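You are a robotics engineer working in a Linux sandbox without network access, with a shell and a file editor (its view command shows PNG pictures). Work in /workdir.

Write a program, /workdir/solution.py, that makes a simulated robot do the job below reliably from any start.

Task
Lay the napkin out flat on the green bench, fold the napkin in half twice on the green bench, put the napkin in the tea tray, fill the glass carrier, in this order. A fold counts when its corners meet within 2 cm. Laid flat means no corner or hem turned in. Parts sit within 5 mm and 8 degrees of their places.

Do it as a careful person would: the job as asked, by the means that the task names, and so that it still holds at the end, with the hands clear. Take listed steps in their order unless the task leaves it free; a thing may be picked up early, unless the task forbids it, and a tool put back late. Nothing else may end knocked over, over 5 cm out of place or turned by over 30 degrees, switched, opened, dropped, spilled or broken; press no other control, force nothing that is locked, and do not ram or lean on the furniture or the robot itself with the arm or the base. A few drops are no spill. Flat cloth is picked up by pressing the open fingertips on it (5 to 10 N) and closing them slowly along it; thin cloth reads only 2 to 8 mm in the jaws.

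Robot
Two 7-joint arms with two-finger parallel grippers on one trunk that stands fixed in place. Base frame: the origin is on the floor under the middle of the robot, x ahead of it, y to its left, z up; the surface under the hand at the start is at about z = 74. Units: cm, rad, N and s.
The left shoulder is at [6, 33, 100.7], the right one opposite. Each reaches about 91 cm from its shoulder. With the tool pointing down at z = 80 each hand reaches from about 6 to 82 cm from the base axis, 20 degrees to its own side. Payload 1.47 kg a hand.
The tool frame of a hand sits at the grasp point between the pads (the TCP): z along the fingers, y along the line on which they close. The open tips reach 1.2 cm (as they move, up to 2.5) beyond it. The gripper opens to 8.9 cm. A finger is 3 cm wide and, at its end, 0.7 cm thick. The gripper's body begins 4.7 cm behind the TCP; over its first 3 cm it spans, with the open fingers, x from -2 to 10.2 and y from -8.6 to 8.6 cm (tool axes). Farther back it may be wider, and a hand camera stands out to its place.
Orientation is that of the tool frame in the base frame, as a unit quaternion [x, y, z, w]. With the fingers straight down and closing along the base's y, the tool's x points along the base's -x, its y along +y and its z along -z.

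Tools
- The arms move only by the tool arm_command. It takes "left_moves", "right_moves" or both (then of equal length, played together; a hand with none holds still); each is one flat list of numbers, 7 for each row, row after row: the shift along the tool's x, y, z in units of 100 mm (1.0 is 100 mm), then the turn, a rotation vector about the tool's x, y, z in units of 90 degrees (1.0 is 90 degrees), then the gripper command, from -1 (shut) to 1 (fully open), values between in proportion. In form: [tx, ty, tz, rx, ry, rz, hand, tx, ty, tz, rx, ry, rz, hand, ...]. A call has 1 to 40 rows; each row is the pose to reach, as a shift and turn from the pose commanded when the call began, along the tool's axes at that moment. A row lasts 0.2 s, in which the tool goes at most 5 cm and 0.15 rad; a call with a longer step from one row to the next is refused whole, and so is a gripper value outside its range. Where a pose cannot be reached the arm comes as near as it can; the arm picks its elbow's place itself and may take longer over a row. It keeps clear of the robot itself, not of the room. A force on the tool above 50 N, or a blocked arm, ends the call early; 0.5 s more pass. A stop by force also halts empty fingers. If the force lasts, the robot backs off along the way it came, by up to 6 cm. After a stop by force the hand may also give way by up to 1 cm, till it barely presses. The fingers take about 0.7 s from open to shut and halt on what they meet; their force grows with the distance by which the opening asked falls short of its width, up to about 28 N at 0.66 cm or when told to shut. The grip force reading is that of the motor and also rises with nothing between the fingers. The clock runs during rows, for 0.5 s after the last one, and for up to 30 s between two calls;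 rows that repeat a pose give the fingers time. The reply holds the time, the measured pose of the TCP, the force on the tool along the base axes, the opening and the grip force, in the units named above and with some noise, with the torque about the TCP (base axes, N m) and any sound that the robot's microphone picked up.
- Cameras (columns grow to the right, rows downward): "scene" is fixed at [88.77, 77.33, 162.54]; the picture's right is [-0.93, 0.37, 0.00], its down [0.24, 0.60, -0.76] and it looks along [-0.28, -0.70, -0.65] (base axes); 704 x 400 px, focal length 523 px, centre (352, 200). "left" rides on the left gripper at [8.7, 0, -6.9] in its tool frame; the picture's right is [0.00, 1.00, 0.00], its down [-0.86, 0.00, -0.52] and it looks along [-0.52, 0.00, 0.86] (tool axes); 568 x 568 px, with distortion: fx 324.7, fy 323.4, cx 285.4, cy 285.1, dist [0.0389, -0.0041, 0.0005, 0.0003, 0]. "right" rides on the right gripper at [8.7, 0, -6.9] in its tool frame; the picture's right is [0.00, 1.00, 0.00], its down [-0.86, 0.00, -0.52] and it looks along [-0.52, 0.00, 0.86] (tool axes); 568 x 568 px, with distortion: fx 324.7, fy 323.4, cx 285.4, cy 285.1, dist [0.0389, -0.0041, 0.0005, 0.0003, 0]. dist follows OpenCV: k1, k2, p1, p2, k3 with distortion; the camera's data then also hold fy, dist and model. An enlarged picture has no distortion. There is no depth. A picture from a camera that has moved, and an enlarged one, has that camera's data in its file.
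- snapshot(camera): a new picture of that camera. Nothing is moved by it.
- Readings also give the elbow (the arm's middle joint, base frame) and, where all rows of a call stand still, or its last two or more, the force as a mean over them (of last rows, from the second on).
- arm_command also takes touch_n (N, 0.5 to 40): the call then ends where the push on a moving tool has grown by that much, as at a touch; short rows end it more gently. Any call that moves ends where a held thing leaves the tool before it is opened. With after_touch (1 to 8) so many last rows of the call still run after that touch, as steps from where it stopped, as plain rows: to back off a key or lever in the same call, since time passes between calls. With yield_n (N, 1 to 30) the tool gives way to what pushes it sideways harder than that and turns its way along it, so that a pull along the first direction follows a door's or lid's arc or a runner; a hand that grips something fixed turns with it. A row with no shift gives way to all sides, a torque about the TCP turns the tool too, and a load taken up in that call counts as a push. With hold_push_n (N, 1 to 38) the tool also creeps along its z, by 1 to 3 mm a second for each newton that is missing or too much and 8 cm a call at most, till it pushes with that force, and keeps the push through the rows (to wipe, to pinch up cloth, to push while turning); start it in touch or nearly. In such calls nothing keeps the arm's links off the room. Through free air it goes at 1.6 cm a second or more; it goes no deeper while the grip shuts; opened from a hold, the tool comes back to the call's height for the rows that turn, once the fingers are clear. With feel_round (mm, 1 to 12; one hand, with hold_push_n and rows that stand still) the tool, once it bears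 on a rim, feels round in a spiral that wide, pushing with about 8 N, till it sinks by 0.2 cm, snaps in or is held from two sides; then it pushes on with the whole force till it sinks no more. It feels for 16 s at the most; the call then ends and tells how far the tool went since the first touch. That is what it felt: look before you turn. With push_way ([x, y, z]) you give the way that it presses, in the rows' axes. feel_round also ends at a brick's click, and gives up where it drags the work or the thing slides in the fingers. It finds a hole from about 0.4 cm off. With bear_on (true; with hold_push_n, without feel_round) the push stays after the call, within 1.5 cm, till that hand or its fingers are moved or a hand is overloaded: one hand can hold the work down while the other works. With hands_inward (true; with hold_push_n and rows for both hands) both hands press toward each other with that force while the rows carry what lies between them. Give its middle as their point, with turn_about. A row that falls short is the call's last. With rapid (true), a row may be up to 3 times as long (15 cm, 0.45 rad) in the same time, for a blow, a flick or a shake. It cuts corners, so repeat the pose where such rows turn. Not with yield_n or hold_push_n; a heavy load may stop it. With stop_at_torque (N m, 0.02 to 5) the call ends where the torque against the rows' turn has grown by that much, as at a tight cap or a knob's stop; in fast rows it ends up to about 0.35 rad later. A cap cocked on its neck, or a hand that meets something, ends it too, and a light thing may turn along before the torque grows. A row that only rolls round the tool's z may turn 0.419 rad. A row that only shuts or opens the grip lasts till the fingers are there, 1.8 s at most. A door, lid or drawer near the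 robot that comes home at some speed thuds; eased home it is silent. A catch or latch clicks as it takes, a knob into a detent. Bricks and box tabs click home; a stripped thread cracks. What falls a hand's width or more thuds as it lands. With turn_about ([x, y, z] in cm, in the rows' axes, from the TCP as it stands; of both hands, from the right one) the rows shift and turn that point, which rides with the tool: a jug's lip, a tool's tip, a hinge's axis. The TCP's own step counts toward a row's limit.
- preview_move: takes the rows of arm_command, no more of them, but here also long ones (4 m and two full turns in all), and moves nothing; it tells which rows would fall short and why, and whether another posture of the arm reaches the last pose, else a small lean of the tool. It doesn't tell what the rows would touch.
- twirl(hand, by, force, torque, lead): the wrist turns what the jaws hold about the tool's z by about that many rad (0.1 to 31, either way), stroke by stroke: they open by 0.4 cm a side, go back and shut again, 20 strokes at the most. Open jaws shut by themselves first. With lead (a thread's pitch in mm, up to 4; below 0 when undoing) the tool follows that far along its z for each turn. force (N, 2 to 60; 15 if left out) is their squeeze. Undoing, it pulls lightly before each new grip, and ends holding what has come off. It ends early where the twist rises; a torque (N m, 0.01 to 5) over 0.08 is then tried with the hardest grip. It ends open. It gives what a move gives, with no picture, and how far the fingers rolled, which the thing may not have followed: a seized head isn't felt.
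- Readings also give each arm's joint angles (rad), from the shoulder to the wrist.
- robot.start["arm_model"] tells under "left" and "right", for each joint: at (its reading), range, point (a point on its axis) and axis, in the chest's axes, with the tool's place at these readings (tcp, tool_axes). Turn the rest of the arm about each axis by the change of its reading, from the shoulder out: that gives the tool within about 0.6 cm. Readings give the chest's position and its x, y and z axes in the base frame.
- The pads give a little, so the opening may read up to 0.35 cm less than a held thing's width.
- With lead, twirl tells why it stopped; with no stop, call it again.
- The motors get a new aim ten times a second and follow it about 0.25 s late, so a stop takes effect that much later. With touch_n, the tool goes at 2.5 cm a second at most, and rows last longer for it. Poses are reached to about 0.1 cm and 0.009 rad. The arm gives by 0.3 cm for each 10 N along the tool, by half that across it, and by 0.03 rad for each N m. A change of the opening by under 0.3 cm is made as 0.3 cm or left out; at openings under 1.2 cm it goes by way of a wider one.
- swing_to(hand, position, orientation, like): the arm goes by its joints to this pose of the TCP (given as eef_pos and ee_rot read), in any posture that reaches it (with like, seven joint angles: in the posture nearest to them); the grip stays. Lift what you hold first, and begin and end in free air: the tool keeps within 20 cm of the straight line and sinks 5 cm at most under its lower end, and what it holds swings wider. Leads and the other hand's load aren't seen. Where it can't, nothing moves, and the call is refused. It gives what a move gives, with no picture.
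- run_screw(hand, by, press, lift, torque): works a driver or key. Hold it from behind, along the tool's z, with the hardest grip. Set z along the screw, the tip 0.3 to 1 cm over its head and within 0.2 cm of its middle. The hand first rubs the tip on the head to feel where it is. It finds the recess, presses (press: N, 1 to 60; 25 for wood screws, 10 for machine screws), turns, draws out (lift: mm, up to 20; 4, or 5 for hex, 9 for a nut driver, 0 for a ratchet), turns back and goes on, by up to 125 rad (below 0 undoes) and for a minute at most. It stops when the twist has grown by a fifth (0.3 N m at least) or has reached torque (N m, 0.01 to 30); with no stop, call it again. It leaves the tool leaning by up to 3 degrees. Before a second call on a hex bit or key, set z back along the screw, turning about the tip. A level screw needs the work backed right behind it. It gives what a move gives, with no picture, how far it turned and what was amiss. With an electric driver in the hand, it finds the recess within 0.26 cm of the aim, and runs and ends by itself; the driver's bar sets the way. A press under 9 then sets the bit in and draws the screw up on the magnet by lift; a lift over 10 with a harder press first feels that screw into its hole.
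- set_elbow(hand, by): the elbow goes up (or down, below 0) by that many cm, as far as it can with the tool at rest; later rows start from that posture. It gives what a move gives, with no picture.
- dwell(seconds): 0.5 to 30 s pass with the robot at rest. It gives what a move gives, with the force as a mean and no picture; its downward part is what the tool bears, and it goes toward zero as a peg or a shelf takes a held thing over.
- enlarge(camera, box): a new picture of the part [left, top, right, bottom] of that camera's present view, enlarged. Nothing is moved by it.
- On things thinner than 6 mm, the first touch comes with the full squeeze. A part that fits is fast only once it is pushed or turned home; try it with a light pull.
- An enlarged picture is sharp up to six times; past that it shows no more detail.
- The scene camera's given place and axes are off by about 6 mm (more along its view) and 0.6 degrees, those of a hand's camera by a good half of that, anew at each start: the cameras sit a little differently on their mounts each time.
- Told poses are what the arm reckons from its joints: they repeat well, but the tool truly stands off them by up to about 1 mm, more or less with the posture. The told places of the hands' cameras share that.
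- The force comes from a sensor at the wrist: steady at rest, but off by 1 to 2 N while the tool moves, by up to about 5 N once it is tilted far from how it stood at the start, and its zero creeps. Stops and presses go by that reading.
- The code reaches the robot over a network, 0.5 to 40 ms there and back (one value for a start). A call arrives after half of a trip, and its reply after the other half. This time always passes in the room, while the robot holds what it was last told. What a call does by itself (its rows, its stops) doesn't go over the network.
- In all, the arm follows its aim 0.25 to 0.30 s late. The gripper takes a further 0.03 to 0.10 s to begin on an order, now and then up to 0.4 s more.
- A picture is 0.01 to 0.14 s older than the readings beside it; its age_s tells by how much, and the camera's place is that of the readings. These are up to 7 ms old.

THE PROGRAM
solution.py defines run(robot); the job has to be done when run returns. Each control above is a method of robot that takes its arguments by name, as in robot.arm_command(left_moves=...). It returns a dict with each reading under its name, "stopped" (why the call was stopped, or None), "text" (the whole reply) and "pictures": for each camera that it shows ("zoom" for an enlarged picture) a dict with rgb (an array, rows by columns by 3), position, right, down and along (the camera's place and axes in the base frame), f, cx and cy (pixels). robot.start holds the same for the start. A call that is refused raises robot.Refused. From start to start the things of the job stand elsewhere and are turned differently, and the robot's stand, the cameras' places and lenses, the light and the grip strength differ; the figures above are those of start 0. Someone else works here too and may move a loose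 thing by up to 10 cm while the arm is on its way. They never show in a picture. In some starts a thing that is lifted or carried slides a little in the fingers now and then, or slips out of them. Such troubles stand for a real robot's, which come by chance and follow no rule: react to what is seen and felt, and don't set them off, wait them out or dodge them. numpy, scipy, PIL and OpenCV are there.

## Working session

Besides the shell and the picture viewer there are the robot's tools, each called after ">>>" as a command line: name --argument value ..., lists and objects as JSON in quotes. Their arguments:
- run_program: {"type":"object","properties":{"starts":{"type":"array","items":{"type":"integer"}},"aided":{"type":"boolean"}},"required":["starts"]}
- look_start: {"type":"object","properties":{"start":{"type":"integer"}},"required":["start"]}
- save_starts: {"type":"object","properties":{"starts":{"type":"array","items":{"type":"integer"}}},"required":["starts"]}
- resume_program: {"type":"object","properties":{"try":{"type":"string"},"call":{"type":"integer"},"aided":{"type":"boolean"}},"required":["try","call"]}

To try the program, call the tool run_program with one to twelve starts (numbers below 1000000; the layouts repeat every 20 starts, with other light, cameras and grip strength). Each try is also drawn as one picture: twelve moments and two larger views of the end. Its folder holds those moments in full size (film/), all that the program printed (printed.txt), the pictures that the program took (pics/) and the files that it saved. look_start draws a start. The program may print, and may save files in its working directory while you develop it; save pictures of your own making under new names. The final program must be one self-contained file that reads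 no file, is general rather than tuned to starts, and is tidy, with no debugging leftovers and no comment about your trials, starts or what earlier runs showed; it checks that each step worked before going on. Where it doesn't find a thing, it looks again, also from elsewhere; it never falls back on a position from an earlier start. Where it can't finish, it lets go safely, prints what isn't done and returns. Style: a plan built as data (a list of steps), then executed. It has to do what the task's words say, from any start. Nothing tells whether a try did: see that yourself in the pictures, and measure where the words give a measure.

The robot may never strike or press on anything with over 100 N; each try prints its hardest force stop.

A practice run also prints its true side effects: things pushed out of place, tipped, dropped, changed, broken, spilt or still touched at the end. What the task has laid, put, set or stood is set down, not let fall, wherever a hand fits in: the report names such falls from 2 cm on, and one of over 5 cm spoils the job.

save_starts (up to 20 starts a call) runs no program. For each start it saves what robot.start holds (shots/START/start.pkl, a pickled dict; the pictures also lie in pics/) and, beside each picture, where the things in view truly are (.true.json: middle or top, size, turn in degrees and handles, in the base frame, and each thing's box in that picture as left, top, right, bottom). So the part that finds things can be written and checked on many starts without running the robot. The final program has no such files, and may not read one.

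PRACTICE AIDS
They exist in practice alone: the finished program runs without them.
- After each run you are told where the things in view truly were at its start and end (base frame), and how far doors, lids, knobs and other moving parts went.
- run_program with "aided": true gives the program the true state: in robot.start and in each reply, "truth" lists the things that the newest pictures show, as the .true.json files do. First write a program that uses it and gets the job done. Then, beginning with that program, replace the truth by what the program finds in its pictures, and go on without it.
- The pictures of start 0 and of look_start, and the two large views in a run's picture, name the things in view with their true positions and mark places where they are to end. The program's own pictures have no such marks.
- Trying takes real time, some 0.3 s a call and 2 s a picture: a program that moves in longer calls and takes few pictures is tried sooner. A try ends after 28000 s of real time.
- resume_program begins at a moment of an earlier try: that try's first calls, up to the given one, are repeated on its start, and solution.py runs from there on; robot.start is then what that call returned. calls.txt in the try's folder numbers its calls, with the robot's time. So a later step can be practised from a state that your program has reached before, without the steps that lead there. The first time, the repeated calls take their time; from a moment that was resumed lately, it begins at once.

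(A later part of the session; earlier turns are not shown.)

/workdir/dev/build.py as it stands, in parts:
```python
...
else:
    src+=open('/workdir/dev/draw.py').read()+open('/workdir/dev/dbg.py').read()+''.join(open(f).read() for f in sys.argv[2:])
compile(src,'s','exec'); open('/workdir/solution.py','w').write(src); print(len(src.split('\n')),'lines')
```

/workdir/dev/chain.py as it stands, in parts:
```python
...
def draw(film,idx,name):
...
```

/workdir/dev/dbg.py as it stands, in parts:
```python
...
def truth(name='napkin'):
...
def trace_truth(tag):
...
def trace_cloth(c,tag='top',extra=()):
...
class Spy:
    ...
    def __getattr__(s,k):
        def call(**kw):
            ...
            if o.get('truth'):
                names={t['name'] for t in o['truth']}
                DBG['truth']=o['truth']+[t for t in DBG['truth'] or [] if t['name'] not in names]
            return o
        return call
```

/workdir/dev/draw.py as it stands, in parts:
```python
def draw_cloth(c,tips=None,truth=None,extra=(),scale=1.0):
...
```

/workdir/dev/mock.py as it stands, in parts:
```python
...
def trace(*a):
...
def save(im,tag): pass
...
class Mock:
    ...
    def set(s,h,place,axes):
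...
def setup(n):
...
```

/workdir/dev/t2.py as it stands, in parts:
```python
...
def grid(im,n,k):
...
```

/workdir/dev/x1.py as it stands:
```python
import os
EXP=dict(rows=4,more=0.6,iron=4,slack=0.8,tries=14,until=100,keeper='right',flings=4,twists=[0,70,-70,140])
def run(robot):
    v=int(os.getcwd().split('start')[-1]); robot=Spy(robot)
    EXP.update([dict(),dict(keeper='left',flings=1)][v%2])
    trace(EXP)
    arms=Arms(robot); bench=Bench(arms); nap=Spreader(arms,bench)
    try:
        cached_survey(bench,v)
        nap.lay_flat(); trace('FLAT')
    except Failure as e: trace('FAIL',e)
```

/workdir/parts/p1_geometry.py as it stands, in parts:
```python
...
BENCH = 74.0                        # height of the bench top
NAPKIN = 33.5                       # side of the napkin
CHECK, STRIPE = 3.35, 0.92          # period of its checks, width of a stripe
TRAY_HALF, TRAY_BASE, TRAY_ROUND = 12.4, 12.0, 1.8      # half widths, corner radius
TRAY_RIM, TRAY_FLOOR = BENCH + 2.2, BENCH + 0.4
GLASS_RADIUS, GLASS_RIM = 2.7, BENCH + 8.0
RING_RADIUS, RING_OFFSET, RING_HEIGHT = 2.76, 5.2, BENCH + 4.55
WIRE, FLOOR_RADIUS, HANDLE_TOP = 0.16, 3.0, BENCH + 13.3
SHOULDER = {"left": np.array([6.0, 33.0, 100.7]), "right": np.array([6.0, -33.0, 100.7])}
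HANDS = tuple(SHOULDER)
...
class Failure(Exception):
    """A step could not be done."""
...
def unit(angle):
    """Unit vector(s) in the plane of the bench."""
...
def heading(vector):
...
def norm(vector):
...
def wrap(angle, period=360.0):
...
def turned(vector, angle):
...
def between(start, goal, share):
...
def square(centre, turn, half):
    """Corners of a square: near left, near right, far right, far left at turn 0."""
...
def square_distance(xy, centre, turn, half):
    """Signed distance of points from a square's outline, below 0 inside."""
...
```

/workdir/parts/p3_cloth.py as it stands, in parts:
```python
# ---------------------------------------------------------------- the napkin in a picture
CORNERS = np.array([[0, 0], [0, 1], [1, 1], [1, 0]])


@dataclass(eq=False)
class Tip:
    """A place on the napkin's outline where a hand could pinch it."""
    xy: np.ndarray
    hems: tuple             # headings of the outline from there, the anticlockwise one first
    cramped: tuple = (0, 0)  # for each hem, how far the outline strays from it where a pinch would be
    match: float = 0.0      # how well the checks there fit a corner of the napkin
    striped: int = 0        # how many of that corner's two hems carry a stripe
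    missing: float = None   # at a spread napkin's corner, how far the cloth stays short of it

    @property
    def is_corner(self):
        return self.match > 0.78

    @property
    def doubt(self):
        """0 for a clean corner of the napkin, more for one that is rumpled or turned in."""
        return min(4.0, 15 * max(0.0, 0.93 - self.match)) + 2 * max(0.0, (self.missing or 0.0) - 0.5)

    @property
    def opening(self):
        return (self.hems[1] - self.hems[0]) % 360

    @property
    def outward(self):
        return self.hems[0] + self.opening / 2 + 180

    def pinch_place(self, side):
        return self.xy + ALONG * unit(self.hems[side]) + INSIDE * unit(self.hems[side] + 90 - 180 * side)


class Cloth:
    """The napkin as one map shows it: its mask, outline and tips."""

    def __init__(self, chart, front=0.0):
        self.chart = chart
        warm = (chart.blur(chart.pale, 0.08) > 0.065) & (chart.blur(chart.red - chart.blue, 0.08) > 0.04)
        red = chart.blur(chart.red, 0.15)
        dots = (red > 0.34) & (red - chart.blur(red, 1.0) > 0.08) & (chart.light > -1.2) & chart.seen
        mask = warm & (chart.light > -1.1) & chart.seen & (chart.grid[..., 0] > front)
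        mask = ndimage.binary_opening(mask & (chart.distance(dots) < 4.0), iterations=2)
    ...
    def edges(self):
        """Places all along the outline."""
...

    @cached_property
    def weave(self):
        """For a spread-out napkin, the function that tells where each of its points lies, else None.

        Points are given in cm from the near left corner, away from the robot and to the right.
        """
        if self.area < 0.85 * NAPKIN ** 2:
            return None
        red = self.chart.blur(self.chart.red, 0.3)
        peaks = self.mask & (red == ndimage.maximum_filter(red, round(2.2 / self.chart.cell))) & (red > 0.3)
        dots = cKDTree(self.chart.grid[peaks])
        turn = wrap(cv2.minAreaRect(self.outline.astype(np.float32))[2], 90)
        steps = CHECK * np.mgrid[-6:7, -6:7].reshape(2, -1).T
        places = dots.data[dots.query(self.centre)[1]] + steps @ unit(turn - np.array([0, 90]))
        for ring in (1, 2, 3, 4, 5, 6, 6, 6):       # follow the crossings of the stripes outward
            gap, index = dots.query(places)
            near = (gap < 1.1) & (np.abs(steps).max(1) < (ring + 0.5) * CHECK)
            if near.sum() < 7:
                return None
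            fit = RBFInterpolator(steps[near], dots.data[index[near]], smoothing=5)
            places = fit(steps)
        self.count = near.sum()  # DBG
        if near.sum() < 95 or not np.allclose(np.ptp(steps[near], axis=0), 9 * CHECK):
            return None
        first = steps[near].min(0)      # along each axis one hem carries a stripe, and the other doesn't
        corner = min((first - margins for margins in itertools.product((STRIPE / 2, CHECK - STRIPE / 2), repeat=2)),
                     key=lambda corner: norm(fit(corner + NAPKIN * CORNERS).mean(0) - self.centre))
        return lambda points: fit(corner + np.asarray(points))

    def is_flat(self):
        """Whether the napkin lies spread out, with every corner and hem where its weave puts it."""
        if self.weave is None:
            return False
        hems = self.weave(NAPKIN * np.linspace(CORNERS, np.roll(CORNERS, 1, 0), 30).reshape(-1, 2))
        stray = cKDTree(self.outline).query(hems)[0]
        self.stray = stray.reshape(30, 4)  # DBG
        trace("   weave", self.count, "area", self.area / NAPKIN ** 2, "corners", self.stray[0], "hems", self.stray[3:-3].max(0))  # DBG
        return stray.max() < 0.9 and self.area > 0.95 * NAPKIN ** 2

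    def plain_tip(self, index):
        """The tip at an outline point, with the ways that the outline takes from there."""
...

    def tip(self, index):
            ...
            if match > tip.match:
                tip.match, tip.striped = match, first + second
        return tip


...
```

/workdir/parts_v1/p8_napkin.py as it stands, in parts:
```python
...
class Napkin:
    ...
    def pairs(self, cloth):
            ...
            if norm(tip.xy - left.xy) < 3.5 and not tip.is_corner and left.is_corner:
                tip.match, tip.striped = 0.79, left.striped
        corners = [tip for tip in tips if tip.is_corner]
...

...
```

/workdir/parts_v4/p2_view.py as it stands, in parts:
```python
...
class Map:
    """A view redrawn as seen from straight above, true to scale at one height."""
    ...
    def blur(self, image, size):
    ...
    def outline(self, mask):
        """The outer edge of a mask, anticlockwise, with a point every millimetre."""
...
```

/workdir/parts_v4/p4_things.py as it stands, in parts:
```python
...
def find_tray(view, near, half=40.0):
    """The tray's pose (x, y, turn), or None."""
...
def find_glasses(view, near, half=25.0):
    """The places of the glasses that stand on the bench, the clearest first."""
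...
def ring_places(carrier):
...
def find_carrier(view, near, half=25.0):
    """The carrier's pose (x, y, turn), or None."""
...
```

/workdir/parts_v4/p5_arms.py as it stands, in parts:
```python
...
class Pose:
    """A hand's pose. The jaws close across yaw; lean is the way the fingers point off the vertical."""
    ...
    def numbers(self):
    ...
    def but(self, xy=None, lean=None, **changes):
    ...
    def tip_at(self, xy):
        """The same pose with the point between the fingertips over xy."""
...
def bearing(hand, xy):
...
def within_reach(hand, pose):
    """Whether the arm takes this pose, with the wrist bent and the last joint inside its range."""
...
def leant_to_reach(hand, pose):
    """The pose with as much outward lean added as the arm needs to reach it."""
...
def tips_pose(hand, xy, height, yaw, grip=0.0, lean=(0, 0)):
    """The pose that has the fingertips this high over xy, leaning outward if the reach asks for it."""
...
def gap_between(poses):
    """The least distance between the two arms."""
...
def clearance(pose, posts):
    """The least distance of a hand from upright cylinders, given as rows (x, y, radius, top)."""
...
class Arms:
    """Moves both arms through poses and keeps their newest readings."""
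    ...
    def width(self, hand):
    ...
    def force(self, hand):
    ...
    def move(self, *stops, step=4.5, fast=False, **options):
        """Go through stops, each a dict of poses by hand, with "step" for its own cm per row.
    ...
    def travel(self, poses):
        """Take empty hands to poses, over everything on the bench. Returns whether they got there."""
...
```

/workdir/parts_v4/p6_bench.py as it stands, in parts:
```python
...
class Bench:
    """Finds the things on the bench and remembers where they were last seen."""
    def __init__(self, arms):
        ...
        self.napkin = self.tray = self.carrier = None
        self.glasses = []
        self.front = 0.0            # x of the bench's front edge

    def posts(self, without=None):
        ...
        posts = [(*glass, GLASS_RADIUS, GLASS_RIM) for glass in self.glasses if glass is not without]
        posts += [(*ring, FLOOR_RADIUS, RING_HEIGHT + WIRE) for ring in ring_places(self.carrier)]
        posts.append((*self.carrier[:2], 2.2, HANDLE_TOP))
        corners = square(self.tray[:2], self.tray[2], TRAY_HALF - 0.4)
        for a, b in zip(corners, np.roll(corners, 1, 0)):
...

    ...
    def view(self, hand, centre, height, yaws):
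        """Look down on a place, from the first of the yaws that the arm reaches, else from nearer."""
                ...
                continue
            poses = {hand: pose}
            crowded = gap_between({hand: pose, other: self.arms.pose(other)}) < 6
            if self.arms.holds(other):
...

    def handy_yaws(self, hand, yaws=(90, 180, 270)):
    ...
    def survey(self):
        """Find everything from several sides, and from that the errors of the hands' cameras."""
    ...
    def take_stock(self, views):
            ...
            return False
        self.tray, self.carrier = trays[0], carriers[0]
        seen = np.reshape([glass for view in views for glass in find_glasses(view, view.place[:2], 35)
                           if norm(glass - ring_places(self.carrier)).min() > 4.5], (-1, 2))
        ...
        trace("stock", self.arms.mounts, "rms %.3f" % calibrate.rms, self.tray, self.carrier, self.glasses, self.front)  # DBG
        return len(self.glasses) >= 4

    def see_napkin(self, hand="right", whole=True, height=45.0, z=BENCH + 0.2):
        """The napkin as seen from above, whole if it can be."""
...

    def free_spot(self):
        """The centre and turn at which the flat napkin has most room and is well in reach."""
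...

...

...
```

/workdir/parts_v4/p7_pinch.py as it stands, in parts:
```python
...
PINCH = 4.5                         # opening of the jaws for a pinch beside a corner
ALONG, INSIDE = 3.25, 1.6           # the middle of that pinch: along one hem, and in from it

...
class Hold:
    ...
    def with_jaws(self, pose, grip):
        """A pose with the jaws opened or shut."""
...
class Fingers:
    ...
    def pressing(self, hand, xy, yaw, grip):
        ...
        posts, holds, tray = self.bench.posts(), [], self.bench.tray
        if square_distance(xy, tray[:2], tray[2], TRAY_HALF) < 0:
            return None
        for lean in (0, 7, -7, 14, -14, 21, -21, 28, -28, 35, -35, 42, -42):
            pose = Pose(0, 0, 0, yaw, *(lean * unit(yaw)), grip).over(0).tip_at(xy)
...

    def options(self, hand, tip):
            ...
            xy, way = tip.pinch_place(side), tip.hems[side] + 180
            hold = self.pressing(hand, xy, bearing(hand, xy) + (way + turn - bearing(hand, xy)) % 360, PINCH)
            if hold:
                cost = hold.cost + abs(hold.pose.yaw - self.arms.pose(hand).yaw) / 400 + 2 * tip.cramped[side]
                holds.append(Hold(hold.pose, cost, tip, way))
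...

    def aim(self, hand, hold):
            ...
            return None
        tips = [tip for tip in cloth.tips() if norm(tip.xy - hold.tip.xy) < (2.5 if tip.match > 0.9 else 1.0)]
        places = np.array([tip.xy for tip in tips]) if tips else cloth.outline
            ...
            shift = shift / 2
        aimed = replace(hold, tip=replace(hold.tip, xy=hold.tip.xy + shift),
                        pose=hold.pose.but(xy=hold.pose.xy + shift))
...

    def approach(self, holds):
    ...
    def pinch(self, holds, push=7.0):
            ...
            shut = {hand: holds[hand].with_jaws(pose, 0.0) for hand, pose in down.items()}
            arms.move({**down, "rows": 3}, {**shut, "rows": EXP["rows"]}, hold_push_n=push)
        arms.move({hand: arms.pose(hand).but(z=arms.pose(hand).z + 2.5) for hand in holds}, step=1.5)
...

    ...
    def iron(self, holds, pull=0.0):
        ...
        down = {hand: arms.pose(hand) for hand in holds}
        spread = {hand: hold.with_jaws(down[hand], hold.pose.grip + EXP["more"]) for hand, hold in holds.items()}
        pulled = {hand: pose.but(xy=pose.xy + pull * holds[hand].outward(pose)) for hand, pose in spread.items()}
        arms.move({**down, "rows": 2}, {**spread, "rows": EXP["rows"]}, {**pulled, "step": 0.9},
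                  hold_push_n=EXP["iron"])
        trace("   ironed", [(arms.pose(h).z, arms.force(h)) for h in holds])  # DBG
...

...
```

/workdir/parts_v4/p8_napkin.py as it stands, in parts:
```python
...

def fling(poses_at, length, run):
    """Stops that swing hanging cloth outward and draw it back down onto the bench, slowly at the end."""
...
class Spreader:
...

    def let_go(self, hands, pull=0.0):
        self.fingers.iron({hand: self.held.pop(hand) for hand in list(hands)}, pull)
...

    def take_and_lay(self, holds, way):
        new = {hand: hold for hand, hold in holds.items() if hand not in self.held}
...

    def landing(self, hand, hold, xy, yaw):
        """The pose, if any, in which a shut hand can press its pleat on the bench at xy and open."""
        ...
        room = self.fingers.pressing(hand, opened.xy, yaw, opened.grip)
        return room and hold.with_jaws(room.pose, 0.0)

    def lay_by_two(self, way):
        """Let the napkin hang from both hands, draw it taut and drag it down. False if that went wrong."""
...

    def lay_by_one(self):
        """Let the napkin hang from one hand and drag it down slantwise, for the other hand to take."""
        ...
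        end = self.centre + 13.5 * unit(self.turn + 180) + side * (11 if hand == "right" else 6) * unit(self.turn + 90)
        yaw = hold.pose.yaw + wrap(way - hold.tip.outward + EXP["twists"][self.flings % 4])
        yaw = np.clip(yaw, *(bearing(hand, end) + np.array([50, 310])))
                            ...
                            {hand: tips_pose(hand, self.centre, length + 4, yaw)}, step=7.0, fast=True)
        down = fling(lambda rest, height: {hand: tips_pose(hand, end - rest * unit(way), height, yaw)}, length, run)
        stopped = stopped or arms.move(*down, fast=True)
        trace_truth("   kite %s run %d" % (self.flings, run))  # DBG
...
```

```bash
cd /workdir && python3 - <<'E'
def sub(p,*pairs):
    s=open(p).read()
    for a,b in pairs:
        assert s.count(a)==1,(p,a,s.count(a))
        s=s.replace(a,b)
    open(p,'w').write(s)
def cut(p,a,b,new):
    s=open(p).read(); i=s.index(a); j=s.index(b,i) if b else len(s); open(p,'w').write(s[:i]+new+s[j:])
p='parts/p3_cloth.py'
sub(p,("CORNERS = np.array([[0, 0], [0, 1], [1, 1], [1, 0]])\n\n\n",""),
 ("    striped: int = 0        # how many of that corner's two hems carry a stripe\n","    stripes: tuple = (0, 0)  # for each hem of that corner, 1 if it carries a stripe\n"),
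 ("tip.match, tip.striped = match, first + second","tip.match, tip.stripes = match, (second, first)"))
cut(p,"    @cached_property\n    def weave","    def plain_tip",'''    @cached_property
    def weave(self):
        """The checks of the top layer, followed outward from the middle; None if they are not regular."""
        red = self.chart.blur(self.chart.red, 0.3)
        peaks = self.mask & (red == ndimage.maximum_filter(red, round(2.2 / self.chart.cell))) & (red > 0.3)
        dots = cKDTree(self.chart.grid[peaks])
        if dots.n < 16:
            return None
        steps = CHECK * np.mgrid[-6:7, -6:7].reshape(2, -1).T
        places = dots.data[dots.query(self.centre)[1]] + steps @ unit(self.frame(0)[1] + np.array([0, 90]))
        for ring in (1, 2, 3, 4, 5, 6, 6, 6):
            gap, index = dots.query(places)
            near = (gap < 1.1) & (np.abs(steps).max(1) < (ring + 0.5) * CHECK)
            if near.sum() < 7:
                return None
            fit = RBFInterpolator(steps[near], dots.data[index[near]], smoothing=5)
            places = fit(steps)
        low, high = steps[near].min(0), steps[near].max(0)
        middles = square((low + high) / 2, 0, (CHECK - STRIPE) / 2)     # one of two opposite hems is striped
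        return Weave(fit, middles[norm(fit(middles) - self.centre).argmin()],
                     tuple(np.rint((high - low) / CHECK + 1)), near.sum())

    def frame(self, way):
        """The middle, the turn (near to way) and the two sizes of the napkin, taken as a rectangle."""
        turn = way + wrap(cv2.minAreaRect(self.outline.astype(np.float32))[2] - way, 90)
        axes = unit(turn + np.array([0, 90]))
        low, high = np.percentile(self.outline @ axes.T, (9, 91), axis=0)
        return (low + high) / 2 @ axes, turn, high - low

    def is_flat(self):
        """Whether the napkin lies spread out, with every corner and hem where its weave puts it."""
        weave = self.weave if self.area > 0.95 * NAPKIN ** 2 else None
        if weave is None or weave.rows != (10, 10) or weave.crossings < 95:
            return False
        corners = square(0, 0, NAPKIN / 2)
        stray = cKDTree(self.outline).query(weave.at(np.linspace(corners, np.roll(corners, 1, 0), 30)))[0]
        trace("   weave", weave.crossings, "area", self.area / NAPKIN ** 2, "corners", stray[0], "hems", stray[3:-3].max(0))  # DBG
        return stray.max() < EXP["stray"]

''')
sub(p,("class Cloth:\n",'''@dataclass
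class Weave:
    """Tells where the points of a spread layer of the napkin lie."""
    fit: RBFInterpolator
    middle: np.ndarray
    rows: tuple             # how many stripes there are each way
    crossings: int          # how many of their crossings were found

    def at(self, points):
        """The places of points, given in cm along the stripes from the middle, ahead and to the left."""
        return self.fit(self.middle + np.reshape(points, (-1, 2))).reshape(np.shape(points))


class Cloth:
'''))
sub('dev/draw.py',("t.striped","sum(t.stripes)"))

p='parts/p7_pinch.py'
sub(p,("""        if square_distance(xy, tray[:2], tray[2], TRAY_HALF) < 0:
            return None
""","""        fingers = xy + np.linspace(-0.5, 0.5, 5)[:, None] * (grip + 1.4) * unit(yaw + 90)
        if square_distance(fingers, tray[:2], tray[2], TRAY_HALF).min() < 0:
            return None
        yaw = bearing(hand, xy) + (yaw - bearing(hand, xy)) % 360
"""),
 ("hold = self.pressing(hand, xy, bearing(hand, xy) + (way + turn - bearing(hand, xy)) % 360, PINCH)","hold = self.pressing(hand, xy, way + turn, PINCH)"),
 ("cost = hold.cost + abs(hold.pose.yaw - self.arms.pose(hand).yaw) / 400 + 2 * tip.cramped[side]","cost = hold.cost + abs(hold.pose.yaw - 150) / 400 + 2 * tip.cramped[side]"),
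 ('EXP["rows"]}, hold_push_n=push','4}, hold_push_n=push'),
 ("""        spread = {hand: hold.with_jaws(down[hand], hold.pose.grip + EXP["more"]) for hand, hold in holds.items()}
""","""        spread = {hand: hold.with_jaws(down[hand], hold.pose.grip + SPREAD).but(z=down[hand].z - 0.25)
                  for hand, hold in holds.items()}
"""),
 ("""{**spread, "rows": EXP["rows"]}, {**pulled, "step": 0.9},
                  hold_push_n=EXP["iron"])""","""{**spread, "rows": 4}, {**pulled, "step": 0.9}, hold_push_n=4)"""),
 ("ALONG, INSIDE = 3.25","SPREAD = 0.6                        # the jaws open this much wider to draw the pleat flat again\nALONG, INSIDE = 3.25"))
cut(p,"        tips = [tip for tip in cloth.tips() if norm","        aimed = replace",'''        tips = [tip for tip in cloth.tips() if tip.is_corner
                and norm(tip.xy - hold.tip.xy) < (2.5 if tip.match > 0.9 else 1.2)]
        places = np.array([tip.xy for tip in tips]) if tips else cloth.outline
        shift = places[norm(places - hold.tip.xy).argmin()] - hold.tip.xy
        trace("   aim", hand, shift, [round(t.match, 2) for t in tips])  # DBG
        if norm(shift) > 2.5:
            return None
        if not tips:        # an edge that stands off the bench shows aside
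            shift = shift * (0.0 if hold.tip.is_corner else 0.5)
''')

p='parts/p8_napkin.py'
cut(p,"def fling(","    def let_go",'''@dataclass
class Lay:
    """A way to lay the napkin down: the holds, the heading of the drag and the hands' yaws in it."""
    holds: dict
    cost: float
    by_hem: bool = False    # whether the holds are the two ends of one hem
    way: float = None
    yaws: dict = None


def are_neighbours(a, b):
    """Whether two tips look like the two ends of one hem."""
    return (a.missing is not None and b.missing is not None
            or a.is_corner and b.is_corner and sum(a.stripes + b.stripes) % 2 == 1
            and 20 < norm(a.xy - b.xy) < NAPKIN + 2.5)


def shared_hem(tip, other):
    """Which hem of a corner leads to its neighbour: by the stripes, or else by the way that it points."""
    if tip.missing is None and sum(tip.stripes) == 1:
        return tip.stripes.index(sum(other.stripes) // 2)
    return min((0, 1), key=lambda side: abs(wrap(heading(other.xy - tip.xy) - tip.hems[side])))


class Spreader:
    """Lifts the napkin by the best corners in sight and drags it down onto the bench, till it lies flat."""

    def __init__(self, arms, bench):
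        self.arms, self.bench, self.fingers = arms, bench, Fingers(arms, bench)
        self.held = {}              # the holds that hands still have
        self.failed = []            # where a pinch came to nothing
        self.used = []              # where the hands let go after the last lay by a hem
        self.repeats = 0            # how often in a row that hem was used
        self.flings = 0             # how often the napkin was laid down since it was last let go
        self.centre, self.turn = None, 0.0

    def lay_flat(self):
        self.held = {}
        for _ in range(EXP["tries"]):
            free = "left" if "right" in self.held else "right"
            cloth = self.bench.see_napkin(free, whole=not self.held)
            if not self.held and cloth.is_flat():
                return
            if DBG["t"] > EXP["until"]: break  # DBG
            self.centre, self.turn = self.bench.free_spot()
            dump_state(self, cloth)  # DBG
            lay = self.choose(cloth)
            if self.held and self.flings < EXP["flings"] and not (lay and lay.by_hem):
                self.lay_by_one()
            elif lay and self.flings < 7 and all(lay.holds.get(hand) is self.held[hand] for hand in self.held):
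                self.take_and_lay(lay)
            elif self.held:
                self.let_go(self.held)
            else:
                raise Failure("no part of the napkin is in reach")
        raise Failure("the napkin did not come to lie flat")

''')
cut(p,"    def take_and_lay","    def landing",'''    def take_and_lay(self, lay):
        new = {hand: hold for hand, hold in lay.holds.items() if hand not in self.held}
        self.repeats = self.repeats + 1 if self.is_used(lay.holds) else 1
        reached = self.fingers.approach(new)
        aimed = {hand: self.fingers.aim(hand, hold) if reached else None for hand, hold in new.items()}
        if None not in aimed.values():
            self.held.update(self.fingers.pinch(aimed))
        self.note_holds()
        self.failed += [hold.pose.xy for hand, hold in new.items() if hand not in self.held
                        and (aimed[hand] is None or None not in aimed.values())]
        if len(self.held) == len(lay.holds):
            self.failed, self.used = [], []
            if len(lay.holds) == 1 or not self.lay_by_two(replace(lay, holds=self.held)) and self.held:
                self.lay_by_one()
            self.bench.napkin = self.centre

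    def is_used(self, holds):
        return all(any(norm(hold.tip.xy - place) < 9 for place in self.used) for hold in holds.values())

    def pairs(self, cloth):
        """Pairs of tips to lift the napkin by, each with a price; a tip and None for one hand."""
        own = [hold.tip for hold in self.held.values()]
        tips = own + [tip for tip in cloth.tips() if all(norm(tip.xy - other.xy) > 9 for other in own)]
        if cloth.area > 0.72 * NAPKIN ** 2:
            corners = [next((tip for tip in own if norm(tip.xy - corner.xy) < 7), corner)
                       for corner in cloth.corners()]
            for a, b in zip(corners, np.roll(corners, 1)):
                alike = a.is_corner and b.is_corner and sum(a.stripes + b.stripes) % 2 == 0
                if are_neighbours(a, b):
                    yield a.doubt + b.doubt + 2 * alike + max(0.0, 32 - norm(a.xy - b.xy)) / 2, a, b
        for a, b in itertools.product([tip for tip in tips if tip.is_corner or tip in own], tips + cloth.edges()):
            apart = norm(a.xy - b.xy)
            if are_neighbours(a, b):
                yield 2 + a.doubt + b.doubt + max(0.0, 32 - apart) / 3, a, b
            elif 25 < apart < 48:
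                yield 16 + a.doubt + b.doubt / 2 + max(0.0, 36 - apart) / 3 + b.opening / 30, a, b
        for tip in [] if own else tips + cloth.edges():
            yield 30 + (tip.doubt if tip.is_corner else 20 - norm(tip.xy - cloth.centre) / 3), tip, None

    def choose(self, cloth):
        """The cheapest lay that the arms can do, or None."""
        best = Lay({}, np.inf)
        for price, a, b in sorted(self.pairs(cloth), key=lambda pair: pair[0]):
            for ends in ((a, b), (b, a)):
                tips = {hand: tip for hand, tip in zip(HANDS, ends) if tip is not None}
                kept = {hand: hold for hand, hold in self.held.items() if tips[hand] is hold.tip}
                cost = price + 4 * ("right" not in tips) + 5 * (len(kept) < len(self.held))
                if b is not None:
                    swing = abs(wrap(heading(ends[0].xy - ends[1].xy) - 90))
                    cost += swing / 60 if swing < 150 else np.inf
                if cost >= best.cost:
                    continue
                options = [[kept[hand]] if hand in kept else self.fingers.options(hand, tip)
                           for hand, tip in tips.items()]
                lays = [self.priced(dict(zip(tips, holds)), cost, cloth) for holds in itertools.product(*options)]
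                for lay in sorted(lays, key=lambda lay: lay.cost):
                    if lay.cost < best.cost and (b is None or self.path(lay)):
                        best = lay
        if best.holds: trace("holds", best.cost, best.way, "hem" if best.by_hem else "any", {h: (k.tip.xy, round(k.tip.match, 2), k.tip.stripes, k.pose.numbers[3:6].round(), round(k.way)) for h, k in best.holds.items()}, best.yaws)  # DBG
        return best if best.holds else None

    def priced(self, holds, cost, cloth):
        """The lay that goes with some holds. Jaws that close across the hem would crease all of it."""
        cost += sum(hold.cost + sum(3 for place in self.failed if norm(hold.pose.xy - place) < 2)
                    for hold in holds.values()) + 1.5 * self.repeats * self.is_used(holds)
        if len(holds) == 1:
            return Lay(holds, cost)
        left, right = (holds[hand].tip for hand in HANDS)
        across, by_hem = 90 + wrap(heading(left.xy - right.xy) - 90), are_neighbours(left, right)
        inward = (cloth.centre - left.xy) @ unit(across - 90) > 0
        if by_hem and shared_hem(left, right) != shared_hem(right, left):
            inward = shared_hem(left, right) == 0
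        way, yaws = self.turn + 180 * inward, {}
        for hand, tip, other, side in zip(HANDS, (left, right), (right, left), (1, -1)):
            turn = self.turn + 90 - across
            if by_hem:      # the corner's own hem turns into the line between the hands
                turn += wrap(heading(other.xy - tip.xy) - tip.hems[shared_hem(tip, other)])
            wanted = holds[hand].pose.yaw + turn
            limits = bearing(hand, self.centre + 13 * side * unit(self.turn + 90)) + np.array([42, 318])
            yaws[hand] = float(np.clip(wanted, *limits))
            cost += (abs(wanted - yaws[hand]) + abs(wrap(yaws[hand] - self.turn, 180))) / 30 + abs(turn) / 300
        return Lay(holds, cost, by_hem, way, yaws)

    def path(self, lay, span=None):
        """The stops that lift the napkin by two holds and those that lay it down; None if there is no way."""
        holds, way, line = lay.holds, lay.way, self.turn + 90
        shut = {hand: hold.with_jaws(hold.pose, 0.0) for hand, hold in holds.items()}
        left, right = (shut[hand].tip[:2] for hand in HANDS)
        span = span or float(np.clip(norm(left - right) - 1.0, 20.0, 28.0))
        outside = np.array([turned(holds[hand].tip.xy - shut[hand].tip[:2], lay.yaws[hand] - shut[hand].yaw)
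                            for hand in HANDS]) * lay.by_hem
        ahead, aside = np.clip(outside @ unit(way), 1.5, 4.0), -outside.mean(0) @ unit(line)
        length = 30.0 - ahead.mean() if lay.by_hem else 30.0
        offsets = {hand: side * span / 2 * unit(line) + (ahead.mean() - gap) * unit(way)
                   for hand, side, gap in zip(HANDS, (1, -1), ahead)}

        def poses(middle, height, turn=0.0, yaws=lay.yaws):
            return {hand: tips_pose(hand, middle + turned(offset, turn), height, yaws[hand])
                    for hand, offset in offsets.items()}

        for shift in sorted(np.arange(-3, 5, 0.5), key=abs):
            end = self.centre + (NAPKIN / 2 - ahead.mean()) * unit(way) + (aside - shift) * unit(line)
            landing = {hand: self.landing(hand, holds[hand], end + offsets[hand], lay.yaws[hand]) for hand in holds}
            if None not in landing.values():
                break
        else:
            return None
        run = next((run for run in range(40, 26, -1) if (end - run * unit(way))[0] > 24 and all(
            within_reach(*entry) for entry in poses(end - run * unit(way), length + 3).items())), None)
        if run is None:
            return None
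        rise = [{hand: leant_to_reach(hand, pose.over(12)) for hand, pose in shut.items()}]
        for share in (0.33, 0.66, 1):
            rise.append(poses(between((left + right) / 2, self.centre + aside * unit(line), share),
                              min(length + 5, between(18, 1.6 * length, share)),
                              (1 - share) * wrap(heading(left - right) - line),
                              {hand: between(shut[hand].yaw, lay.yaws[hand], share) for hand in holds}))
        # The hanging napkin is swung outward and drawn back fast, so that its lower hem lands trailing.
        swing = ((run, length + 3, max(2, round((run - 14) / 8.5))), (run - 11, length + 2, 1),
                 (0.6 * run - 1, length - 9, 1), (0.2 * run + 5, 12, 1))
        down = [{**poses(end - rest * unit(way), height), "rows": rows, "step": 14.8}
                for rest, height, rows in swing]
        landed = {hand: pose.over(0.6).but(xy=pose.xy - BACK * holds[hand].outward(pose))
                  for hand, pose in landing.items()}
        down += [{**{hand: pose.over(4) for hand, pose in landing.items()}, "step": 2.5}, {**landed, "step": 1.2}]
        opened = {hand: hold.pose for hand, hold in holds.items()}
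        if min(gap_between(stop) for stop in [opened, shut, *rise, down[0], landed]) < 2.0:
            return None
        self.run = run  # DBG
        return rise, down

''')
sub(p,('hold.pose.grip + EXP["more"]','hold.pose.grip + SPREAD'),
 ("        return room and hold.with_jaws(room.pose, 0.0)","        return hold.with_jaws(room.pose, 0.0) if room and abs(room.pose.yaw - yaw) < 1 else None"))
cut(p,"    def lay_by_two","    def lay_by_one",'''    def lay_by_two(self, lay):
        """Let the napkin hang from both hands, draw it taut and drag it down. False if that went wrong."""
        arms, line = self.arms, unit(self.turn + 90)
        path = self.path(lay)
        done = path is not None and not arms.move(*path[0]) and all(map(arms.holds, HANDS))
        if done:
            arms.move({hand: arms.pose(hand).but(xy=arms.pose(hand).xy + 7 * side * line)
                       for hand, side in zip(HANDS, (1, -1))}, step=1.0, touch_n=2.5)
            taut = (arms.pose("left").tip - arms.pose("right").tip)[:2] @ line
            trace("   taut", taut, "run", self.run, [arms.width(h) for h in HANDS])  # DBG
            trace_truth("   hung")  # DBG
            rise, down = self.path(lay, float(np.clip(taut - 0.8, 20.0, 31.0))) or path
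            done = not arms.move(rise[-1], *down, fast=True) and all(map(arms.holds, HANDS))
            trace_truth("   laid %s" % [arms.pose(h).tip[:2].round(1) for h in HANDS])  # DBG
        self.note_holds()
        if done and lay.by_hem:
            self.used = [hold.tip.xy for hold in self.held.values()]
            self.let_go(HANDS, BACK + 0.8)
        elif done:
            best = max(HANDS, key=lambda hand: self.held[hand].tip.match)
            self.flings += 2
            self.let_go([hand for hand in HANDS if hand != best or not self.held[best].tip.is_corner])
        elif len(self.held) == 2:
            self.fingers.give_up()
            self.held = {}
        return done

''')
sub(p,("""        down = fling(lambda rest, height: {hand: tips_pose(hand, end - rest * unit(way), height, yaw)}, length, run)
""","""        down = [{hand: tips_pose(hand, end - rest * unit(way), height, yaw), "step": step} for rest, height, step
                in ((run, length + 1.5, 11), (run / 2 + 2, length / 2 + 3, 11), (6, 6, 11), (0, 4, 2.5))]
"""),('EXP["twists"][self.flings % 4]','(0, 70, -70)[self.flings % 3]'))

open('parts/p9_fold.py','w').write('''# ---------------------------------------------------------------- folding the napkin and moving it
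class Folder:
    """Folds the napkin by lifting it at its middle line and drawing it down with both halves trailing."""

    def __init__(self, arms, bench):
        self.arms, self.bench, self.fingers = arms, bench, Fingers(arms, bench)
        self.way = None             # heading from the napkin's middle to its newest fold

    def pinch(self, spots, opening, push):
        """Pinch with hands at spots, each a list of choices (xy, yaw), and lift a little."""
        holds = {hand: next(filter(None, (self.fingers.pressing(hand, xy, yaw, opening) for xy, yaw in choices)), None)
                 for hand, choices in spots.items()}
        if None in holds.values() or not self.fingers.approach(holds):
            raise Failure("there is no room to pinch the napkin")
        if len(self.fingers.pinch(holds, push)) < len(holds):
            raise Failure("the pinch did not take")
        return holds

    def carry(self, *stops, step):
        if self.arms.move(*stops, step=step) or not all(self.arms.holds(hand) for hand in stops[0]):
            raise Failure("the napkin slipped from the fingers or caught on something")

    def drape(self, holds, end, way, run, lean):
        """Let the napkin hang from its pleat, then draw it down toward end, flat enough to sweep the hems back."""
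        arms = self.arms
        tips = np.array([hold.pose.tip[:2] for hold in holds.values()])
        half = max(0.0, norm(tips[0] - tips[-1]) / 2 - 0.15) * unit(way - 90)

        def poses(rest, height, lean=0.0):
            return {hand: tips_pose(hand, end - rest * unit(way) + side * half, height,
                                    hold.pose.yaw + wrap(way + 90 - hold.pose.yaw, 180), 0.0, -lean * unit(way))
                    for (hand, hold), side in zip(holds.items(), (1, -1))}

        self.carry({hand: leant_to_reach(hand, arms.pose(hand).over(18)) for hand in holds},
                   poses(run, 19), step=3.5)
        trace_gaps("   hung run %.0f way %.0f" % (run, way))  # DBG
        self.carry(poses(run - 1, EXP["high"]), poses(12, 12), poses(0, 0.6, lean), step=2.0)
        self.let_go(holds, way, BENCH)

    def let_go(self, hands, way, surface):
        """Open the jaws a little and draw them off forward, which lays the fold over."""
        poses = {hand: self.arms.pose(hand) for hand in hands}
        opened = {hand: pose.but(grip=3.0).over(0.35, surface).tip_at(pose.tip[:2]) for hand, pose in poses.items()}
        off = {hand: pose.but(xy=pose.xy + 2.2 * unit(way), z=pose.z + 1.7) for hand, pose in opened.items()}
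        self.arms.move({**opened, "rows": 3}, {**off, "step": 1.0},
                       {hand: pose.but(z=pose.z + 5) for hand, pose in off.items()})
        self.way = way
        self.bench.napkin = np.mean([pose.tip[:2] for pose in poses.values()], 0) - NAPKIN / 4 * unit(way)

    def places(self, points, rows):
        """Where points of the top layer lie, as the mean of two opposite views."""
        weaves = [cloth.weave for cloth in self.bench.see_both_ways()]
        trace("   weaves", [w and (w.rows, w.crossings, w.at((0, 0))) for w in weaves])  # DBG
        weaves = [weave for weave in weaves if weave and np.allclose(weave.rows, rows, rtol=0, atol=(rows[0] < 10, 0))]
        if not weaves:
            raise Failure("the napkin does not lie smooth")
        return np.mean([weave.at(points) for weave in weaves], 0)

    def fold_once(self):
        insides = (2.5, 3.5, 4.5)
        places = self.places([[[(ahead, side * (NAPKIN / 2 - inside)) for ahead in (-3, 0, 3)]
                               for inside in insides] for side in (1, -1)], (10, 10))
        holds = self.pinch({hand: [(middle, heading(far - near) + turn) for near, middle, far in choices]
                            for hand, choices, turn in zip(HANDS, places, (90, 270))}, EXP["open1"], 7)
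        centre, turn = self.bench.free_spot()
        self.drape(holds, centre - 12 * unit(turn), turn + 180, 30, 8)
        trace_fold("fold1", self.bench.see_napkin(height=36, z=BENCH + 0.4), self.way)  # DBG

    def fold_again(self):
        right, middle, left = self.places([(0.5, -3), (0.5, 0), (0.5, 3)], (5, 10))
        holds = self.pinch({"right": [(middle, heading(left - right) + 90)]}, EXP["open2"], 9)
        self.drape(holds, *self.runway(), 30)
        trace_fold("fold2", self.bench.see_napkin(height=30, z=BENCH + 0.6), self.way)  # DBG

    def runway(self):
        """The end, heading and length of a free drag that points at the tray, square to it if that can be."""
        tray, posts = self.bench.tray, self.bench.posts()
        square_on, runs = wrap(tray[2], 90) - 90, []
        for way, run in itertools.product(square_on + np.arange(-45, 46, 3), range(18, 33, 2)):
            end = tray[:2] - 19.5 * unit(way)
            swept = (end - np.linspace(0, run + 2, 12)[:, None, None] * unit(way)
                     + np.linspace(-9, 9, 5)[:, None] * unit(way + 90)).reshape(-1, 2)
            if ((norm(swept[:, None] - posts[:, :2]) > posts[:, 2]).all() and swept[:, 0].min() > self.bench.front
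                    and within_reach("right", tips_pose("right", end - run * unit(way), 19, way + 270))):
                runs.append((abs(way - square_on) / 2 - run, end, way, run))
        if not runs:
            raise Failure("there is no room for the second fold")
        return min(runs, key=lambda entry: entry[0])[1:]

    def put_in_tray(self):
        """Take the folded napkin by its fold and draw it over the rim, low, so that its layers stay together."""
        frames = [cloth.frame(self.way) for cloth in self.bench.see_both_ways(32, BENCH + 0.6)]
        middle, turn, size = (np.mean(values, 0) for values in zip(*frames))
        holds = self.pinch({"right": [(middle + (size[0] / 2 - inside) * unit(turn), turn + 270)
                                      for inside in (1.5, 2.2)]}, 6.0, 9)
        tray, pose = self.bench.tray, holds["right"].pose
        way = turn + wrap(tray[2] - turn, 90)

        def at(ahead, height, lean=0.0):
            return {"right": tips_pose("right", tray[:2] + ahead * unit(way), height, pose.yaw + way - turn, 0.0,
                                       -lean * unit(way))}

        self.carry({"right": pose.but(grip=0.0, xy=pose.xy + 2 * unit(turn)).over(5.5)},
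                   at(-12, 5.5), at(1, 5.2), at(5.5, 1.1, 25), step=2.0)
        self.let_go(holds, way, TRAY_FLOOR)
        self.bench.napkin = tray[:2]
        trace_fold("tray", self.bench.see_napkin(height=30, z=TRAY_FLOOR + 0.6), self.way)  # DBG


''')

open('parts/pa_glasses.py','w').write('''# ---------------------------------------------------------------- filling the carrier
GRIP_HEIGHT = GLASS_RIM - 0.6       # height of the TCP when it holds a standing glass
SEAT = 0.3                          # a glass stands this much higher in the carrier
CARRY = GRIP_HEIGHT + 15.5          # at this height the glass is clear of the carrier's handle


class Loader:
    """Stands the glasses in the rings of the carrier."""

    def __init__(self, arms, bench):
        self.arms, self.bench = arms, bench
        self.taken = None           # the hand that has a glass, and its pose where it took it

    def grip_pose(self, hand, xy, lean, opening, posts, liked):
        """The cheapest pose round a glass at xy, with its price; it is inf if there is none."""
        best = (np.inf, None)
        for yaw in bearing(hand, xy) + np.arange(30, 331, 12):
            pose = Pose(*xy, GRIP_HEIGHT, yaw, *(lean * unit(yaw)), opening)
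            if within_reach(hand, pose) and within_reach(hand, pose.but(z=pose.z + 9)):
                room = clearance(pose, posts[posts[:, 3] >= GLASS_RIM])
                price = 3 * max(0.0, 1.2 - room) + abs(yaw - liked) / 200 + abs(lean) / 10
                if room > 0.3 and price < best[0] and clearance(pose.but(z=pose.z + SEAT), posts) > 0.1:
                    best = (price, pose)
        return best

    def choose(self):
        """The hand, glass and ring for the next move, and the poses at the glass and at the ring."""
        bench, rings = self.bench, ring_places(self.bench.carrier)
        ring = max(set(range(4)) - bench.filled, key=lambda ring: rings[ring][0])
        hands = sorted(HANDS, key=lambda hand: norm(rings[ring] - SHOULDER[hand][:2]) + 4 * (hand == "right"))
        for lean, hand in itertools.product((0, 12, -12, 24, -24), hands):
            price, place = self.grip_pose(hand, rings[ring], lean, 6.3, bench.posts(), 180)
            if place is not None:
                price, pick, glass = min(((*self.grip_pose(hand, glass, lean, 7.2, bench.posts(glass), place.yaw),
                                           glass) for glass in bench.glasses), key=lambda entry: entry[0])
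                if pick is not None:
                    return hand, glass, ring, pick, place
        raise Failure("no glass and ring are both in reach")

    def load_glass(self):
        hand, glass, ring, pick, place = self.choose()
        trace("glass", hand, glass, ring, pick.numbers, place.numbers)  # DBG
        self.take(hand, glass, pick)
        self.stand(hand, ring, place)

    def over(self, hand, pose):
        return leant_to_reach(hand, pose.but(z=CARRY))

    def lower(self, hand, pose, touch):
        """Go straight down to a pose till something is felt. Returns how far above it the hand stopped."""
        self.arms.move({hand: leant_to_reach(hand, pose.but(z=pose.z + 9))}, {hand: pose}, step=1.0, touch_n=touch)
        return self.arms.pose(hand).z - pose.z

    def rise(self, hand):
        pose = self.arms.pose(hand)
        self.arms.move({hand: pose.but(z=max(pose.z, GRIP_HEIGHT + 8))}, {hand: self.over(hand, pose)}, step=2.5)

    def take(self, hand, glass, pose):
        """Look at a glass with the hand turned as it will grip it, so that the camera's errors cancel; lift it."""
        arms, bench = self.arms, self.bench
        seen = find_glasses(bench.view(hand, glass, 30, [pose.yaw, 180]), glass, 8)
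        trace("   seen", seen)  # DBG
        if not any(norm(place - glass) < 1.2 for place in seen):
            raise Failure("a glass is no longer where it stood")
        pose = pose.but(xy=min(seen, key=lambda place: norm(place - glass)))
        if not arms.travel({hand: self.over(hand, pose)}) or self.lower(hand, pose, 4) > 0.4:
            raise Failure("the hand did not get round the glass")
        arms.move({hand: pose.but(grip=0.0)})
        self.taken = hand, pose
        trace("   gripped", arms.width(hand), arms.pose(hand).z)  # DBG
        if not 4.7 < arms.width(hand) < 5.9:
            raise Failure("the glass was not gripped")
        bench.glasses = [other for other in bench.glasses if other is not glass]
        self.rise(hand)

    def check_grip(self, hand):
        trace("   carrying", self.arms.width(hand), self.arms.force(hand))  # DBG
        if self.arms.width(hand) < 4.5:
            raise Failure("a glass slipped from the fingers")

    def stand(self, hand, ring, pose):
        """Lower the glass into a ring till it stands on the carrier's floor, and let it go."""
        arms, bench = self.arms, self.bench
        self.check_grip(hand)
        carrier = find_carrier(bench.view(hand, bench.carrier[:2], 30, [pose.yaw, 180]), bench.carrier[:2], 20)
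        trace("   carrier", carrier)  # DBG
        if carrier is None or not bench.note_carrier(carrier):
            raise Failure("the carrier is no longer where it stood")
        pose = pose.but(xy=ring_places(bench.carrier)[ring], z=GRIP_HEIGHT + SEAT - 0.6, grip=0.0)
        if not arms.travel({hand: self.over(hand, pose)}):
            raise Failure("the hand did not get over the carrier")
        short = self.lower(hand, pose, 3)
        trace("   lowered", short, arms.force(hand), arms.pose(hand).xy - pose.xy)  # DBG
        self.check_grip(hand)
        if short > 2.8:
            raise Failure("a glass did not go into its ring")
        self.release(hand)
        bench.filled.add(ring)

    def release(self, hand):
        self.arms.move({hand: self.arms.pose(hand).but(grip=6.3), "rows": 3})
        self.taken = None
        self.rise(hand)

    def give_up(self):
        """Stand a glass that is still held back where it came from."""
        if self.taken:
            hand, pose = self.taken
            if self.arms.holds(hand) and self.arms.pose(hand).z > pose.z + 0.5:
                self.rise(hand)
                pose = pose.but(z=pose.z - 0.5, grip=0.0)
                self.arms.travel({hand: self.over(hand, pose)})
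                self.lower(hand, pose, 3)
            self.release(hand)


''')

p='parts/p6_bench.py'
sub(p,("        self.glasses = []\n        self.front","        self.glasses = []           # those that stand on the bench\n        self.filled = set()         # the rings of the carrier that hold one\n        self.front"),
 ("        posts += [(*ring, FLOOR_RADIUS, RING_HEIGHT + WIRE) for ring in ring_places(self.carrier)]\n",
  "        posts += [(*ring, FLOOR_RADIUS, RING_HEIGHT + WIRE) for ring in ring_places(self.carrier)]\n        posts += [(*ring_places(self.carrier)[ring], GLASS_RADIUS, GLASS_RIM + SEAT) for ring in self.filled]\n"),
 ("            poses = {hand: pose}\n","            poses = {hand: pose.but(grip=0.0) if self.arms.holds(hand) else pose}\n"),
 ("        self.tray, self.carrier = trays[0], carriers[0]\n","""        if any(norm(pose[:2] - poses[0][:2]) > 2 for poses in (trays, carriers) for pose in poses):
            raise Failure("things were moved while they were looked at")
        self.tray = trays[0]
        self.note_carrier(carriers[0])
"""),
 ("        return len(self.glasses) >= 4\n","""        return len(self.glasses) + len(self.filled) >= 4

    def note_carrier(self, pose):
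        \"\"\"Note the carrier's pose, with its rings numbered as before. Returns whether it has stayed put.\"\"\"
        old = pose if self.carrier is None else self.carrier
        self.carrier = np.array([*pose[:2], old[2] + wrap(pose[2] - old[2], 90)])
        return norm(ring_places(self.carrier) - ring_places(old)).max() < 2

    def shows_change(self, view):
        \"\"\"Whether a view shows the tray, the carrier or a glass away from where it was noted.\"\"\"
        near = view.place[:2]
        known = np.vstack([*self.glasses, ring_places(self.carrier)])
        poses = ((find_tray(view, near), self.tray), (find_carrier(view, near, 35), self.carrier))
        trace("   check", poses[0][0], poses[1][0], [norm(glass - known).min().round(1) for glass in find_glasses(view, near, 35)])  # DBG
        return (any(pose is not None and norm(pose[:2] - old[:2]) > 1.5 for pose, old in poses)
                or any(norm(glass - known).min() > 2 for glass in find_glasses(view, near, 35)))
"""),
 ("    def free_spot(self):",'''    def see_both_ways(self, height=42.0, z=BENCH + 0.2):
        """The napkin from above with the hand turned two opposite ways, so that the camera's errors cancel."""
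        views = [self.view("right", self.napkin, height, [yaw]) for yaw in self.handy_yaws("right", (90, 270))]
        cloths = [Cloth(Map(view, self.napkin, 26, z), self.front + 1.5) for view in views]
        if not all(cloth.found for cloth in cloths):
            raise Failure("the napkin is no longer where it lay")
        for cloth in cloths: trace_cloth(cloth, "both")  # DBG
        return cloths

    def free_spot(self):'''))

open('dev/dbg.py','a').write('''def trace_gaps(tag):
    C=own()
    if C is None: return
    D=norm(C[:,None]-C)
    trace(tag,'call',DBG['call'],C.tolist(),truth()[0]['lies_open'],truth()[0]['top_z'],'pairs',np.sort(D[np.triu_indices(4,1)])[[0,1,5]])
def trace_fold(tag,c,way):
    trace_gaps(tag); trace('   frame',*c.frame(way),'area %.3f'%(c.area/NAPKIN**2),'mid',[t['centre'] for t in truth()])
    save(draw_cloth(Cloth(Map(c.chart.view,c.centre,20 if tag=='fold1' else 14,c.chart.z,cell=0.08 if tag=='fold1' else 0.056)),tips=[],truth=own()),tag)
def dump_state(s,c):
    b=s.bench
    _pickle.dump(dict(picture={**c.chart.view.picture,'rgb':None,'jpg':cv2.imencode('.png',c.chart.view.picture['rgb'])[1]},mounts=s.arms.mounts,reading={k:v for k,v in s.arms.reading.items() if k!='pictures'},grip=s.arms.grip,
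        bench=(b.napkin,b.tray,b.carrier,b.glasses,b.front),held={h:(k.pose.numbers,vars(k.tip),k.way) for h,k in s.held.items()},more=(s.failed,s.used,s.repeats,s.flings)),open('state%02d.pkl'%DBG['n'],'wb'))
''')
sub('dev/dbg.py',("                names={t['name'] for t in o['truth']}\n","""                names={t['name'] for t in o['truth']}
                for t in o['truth']:
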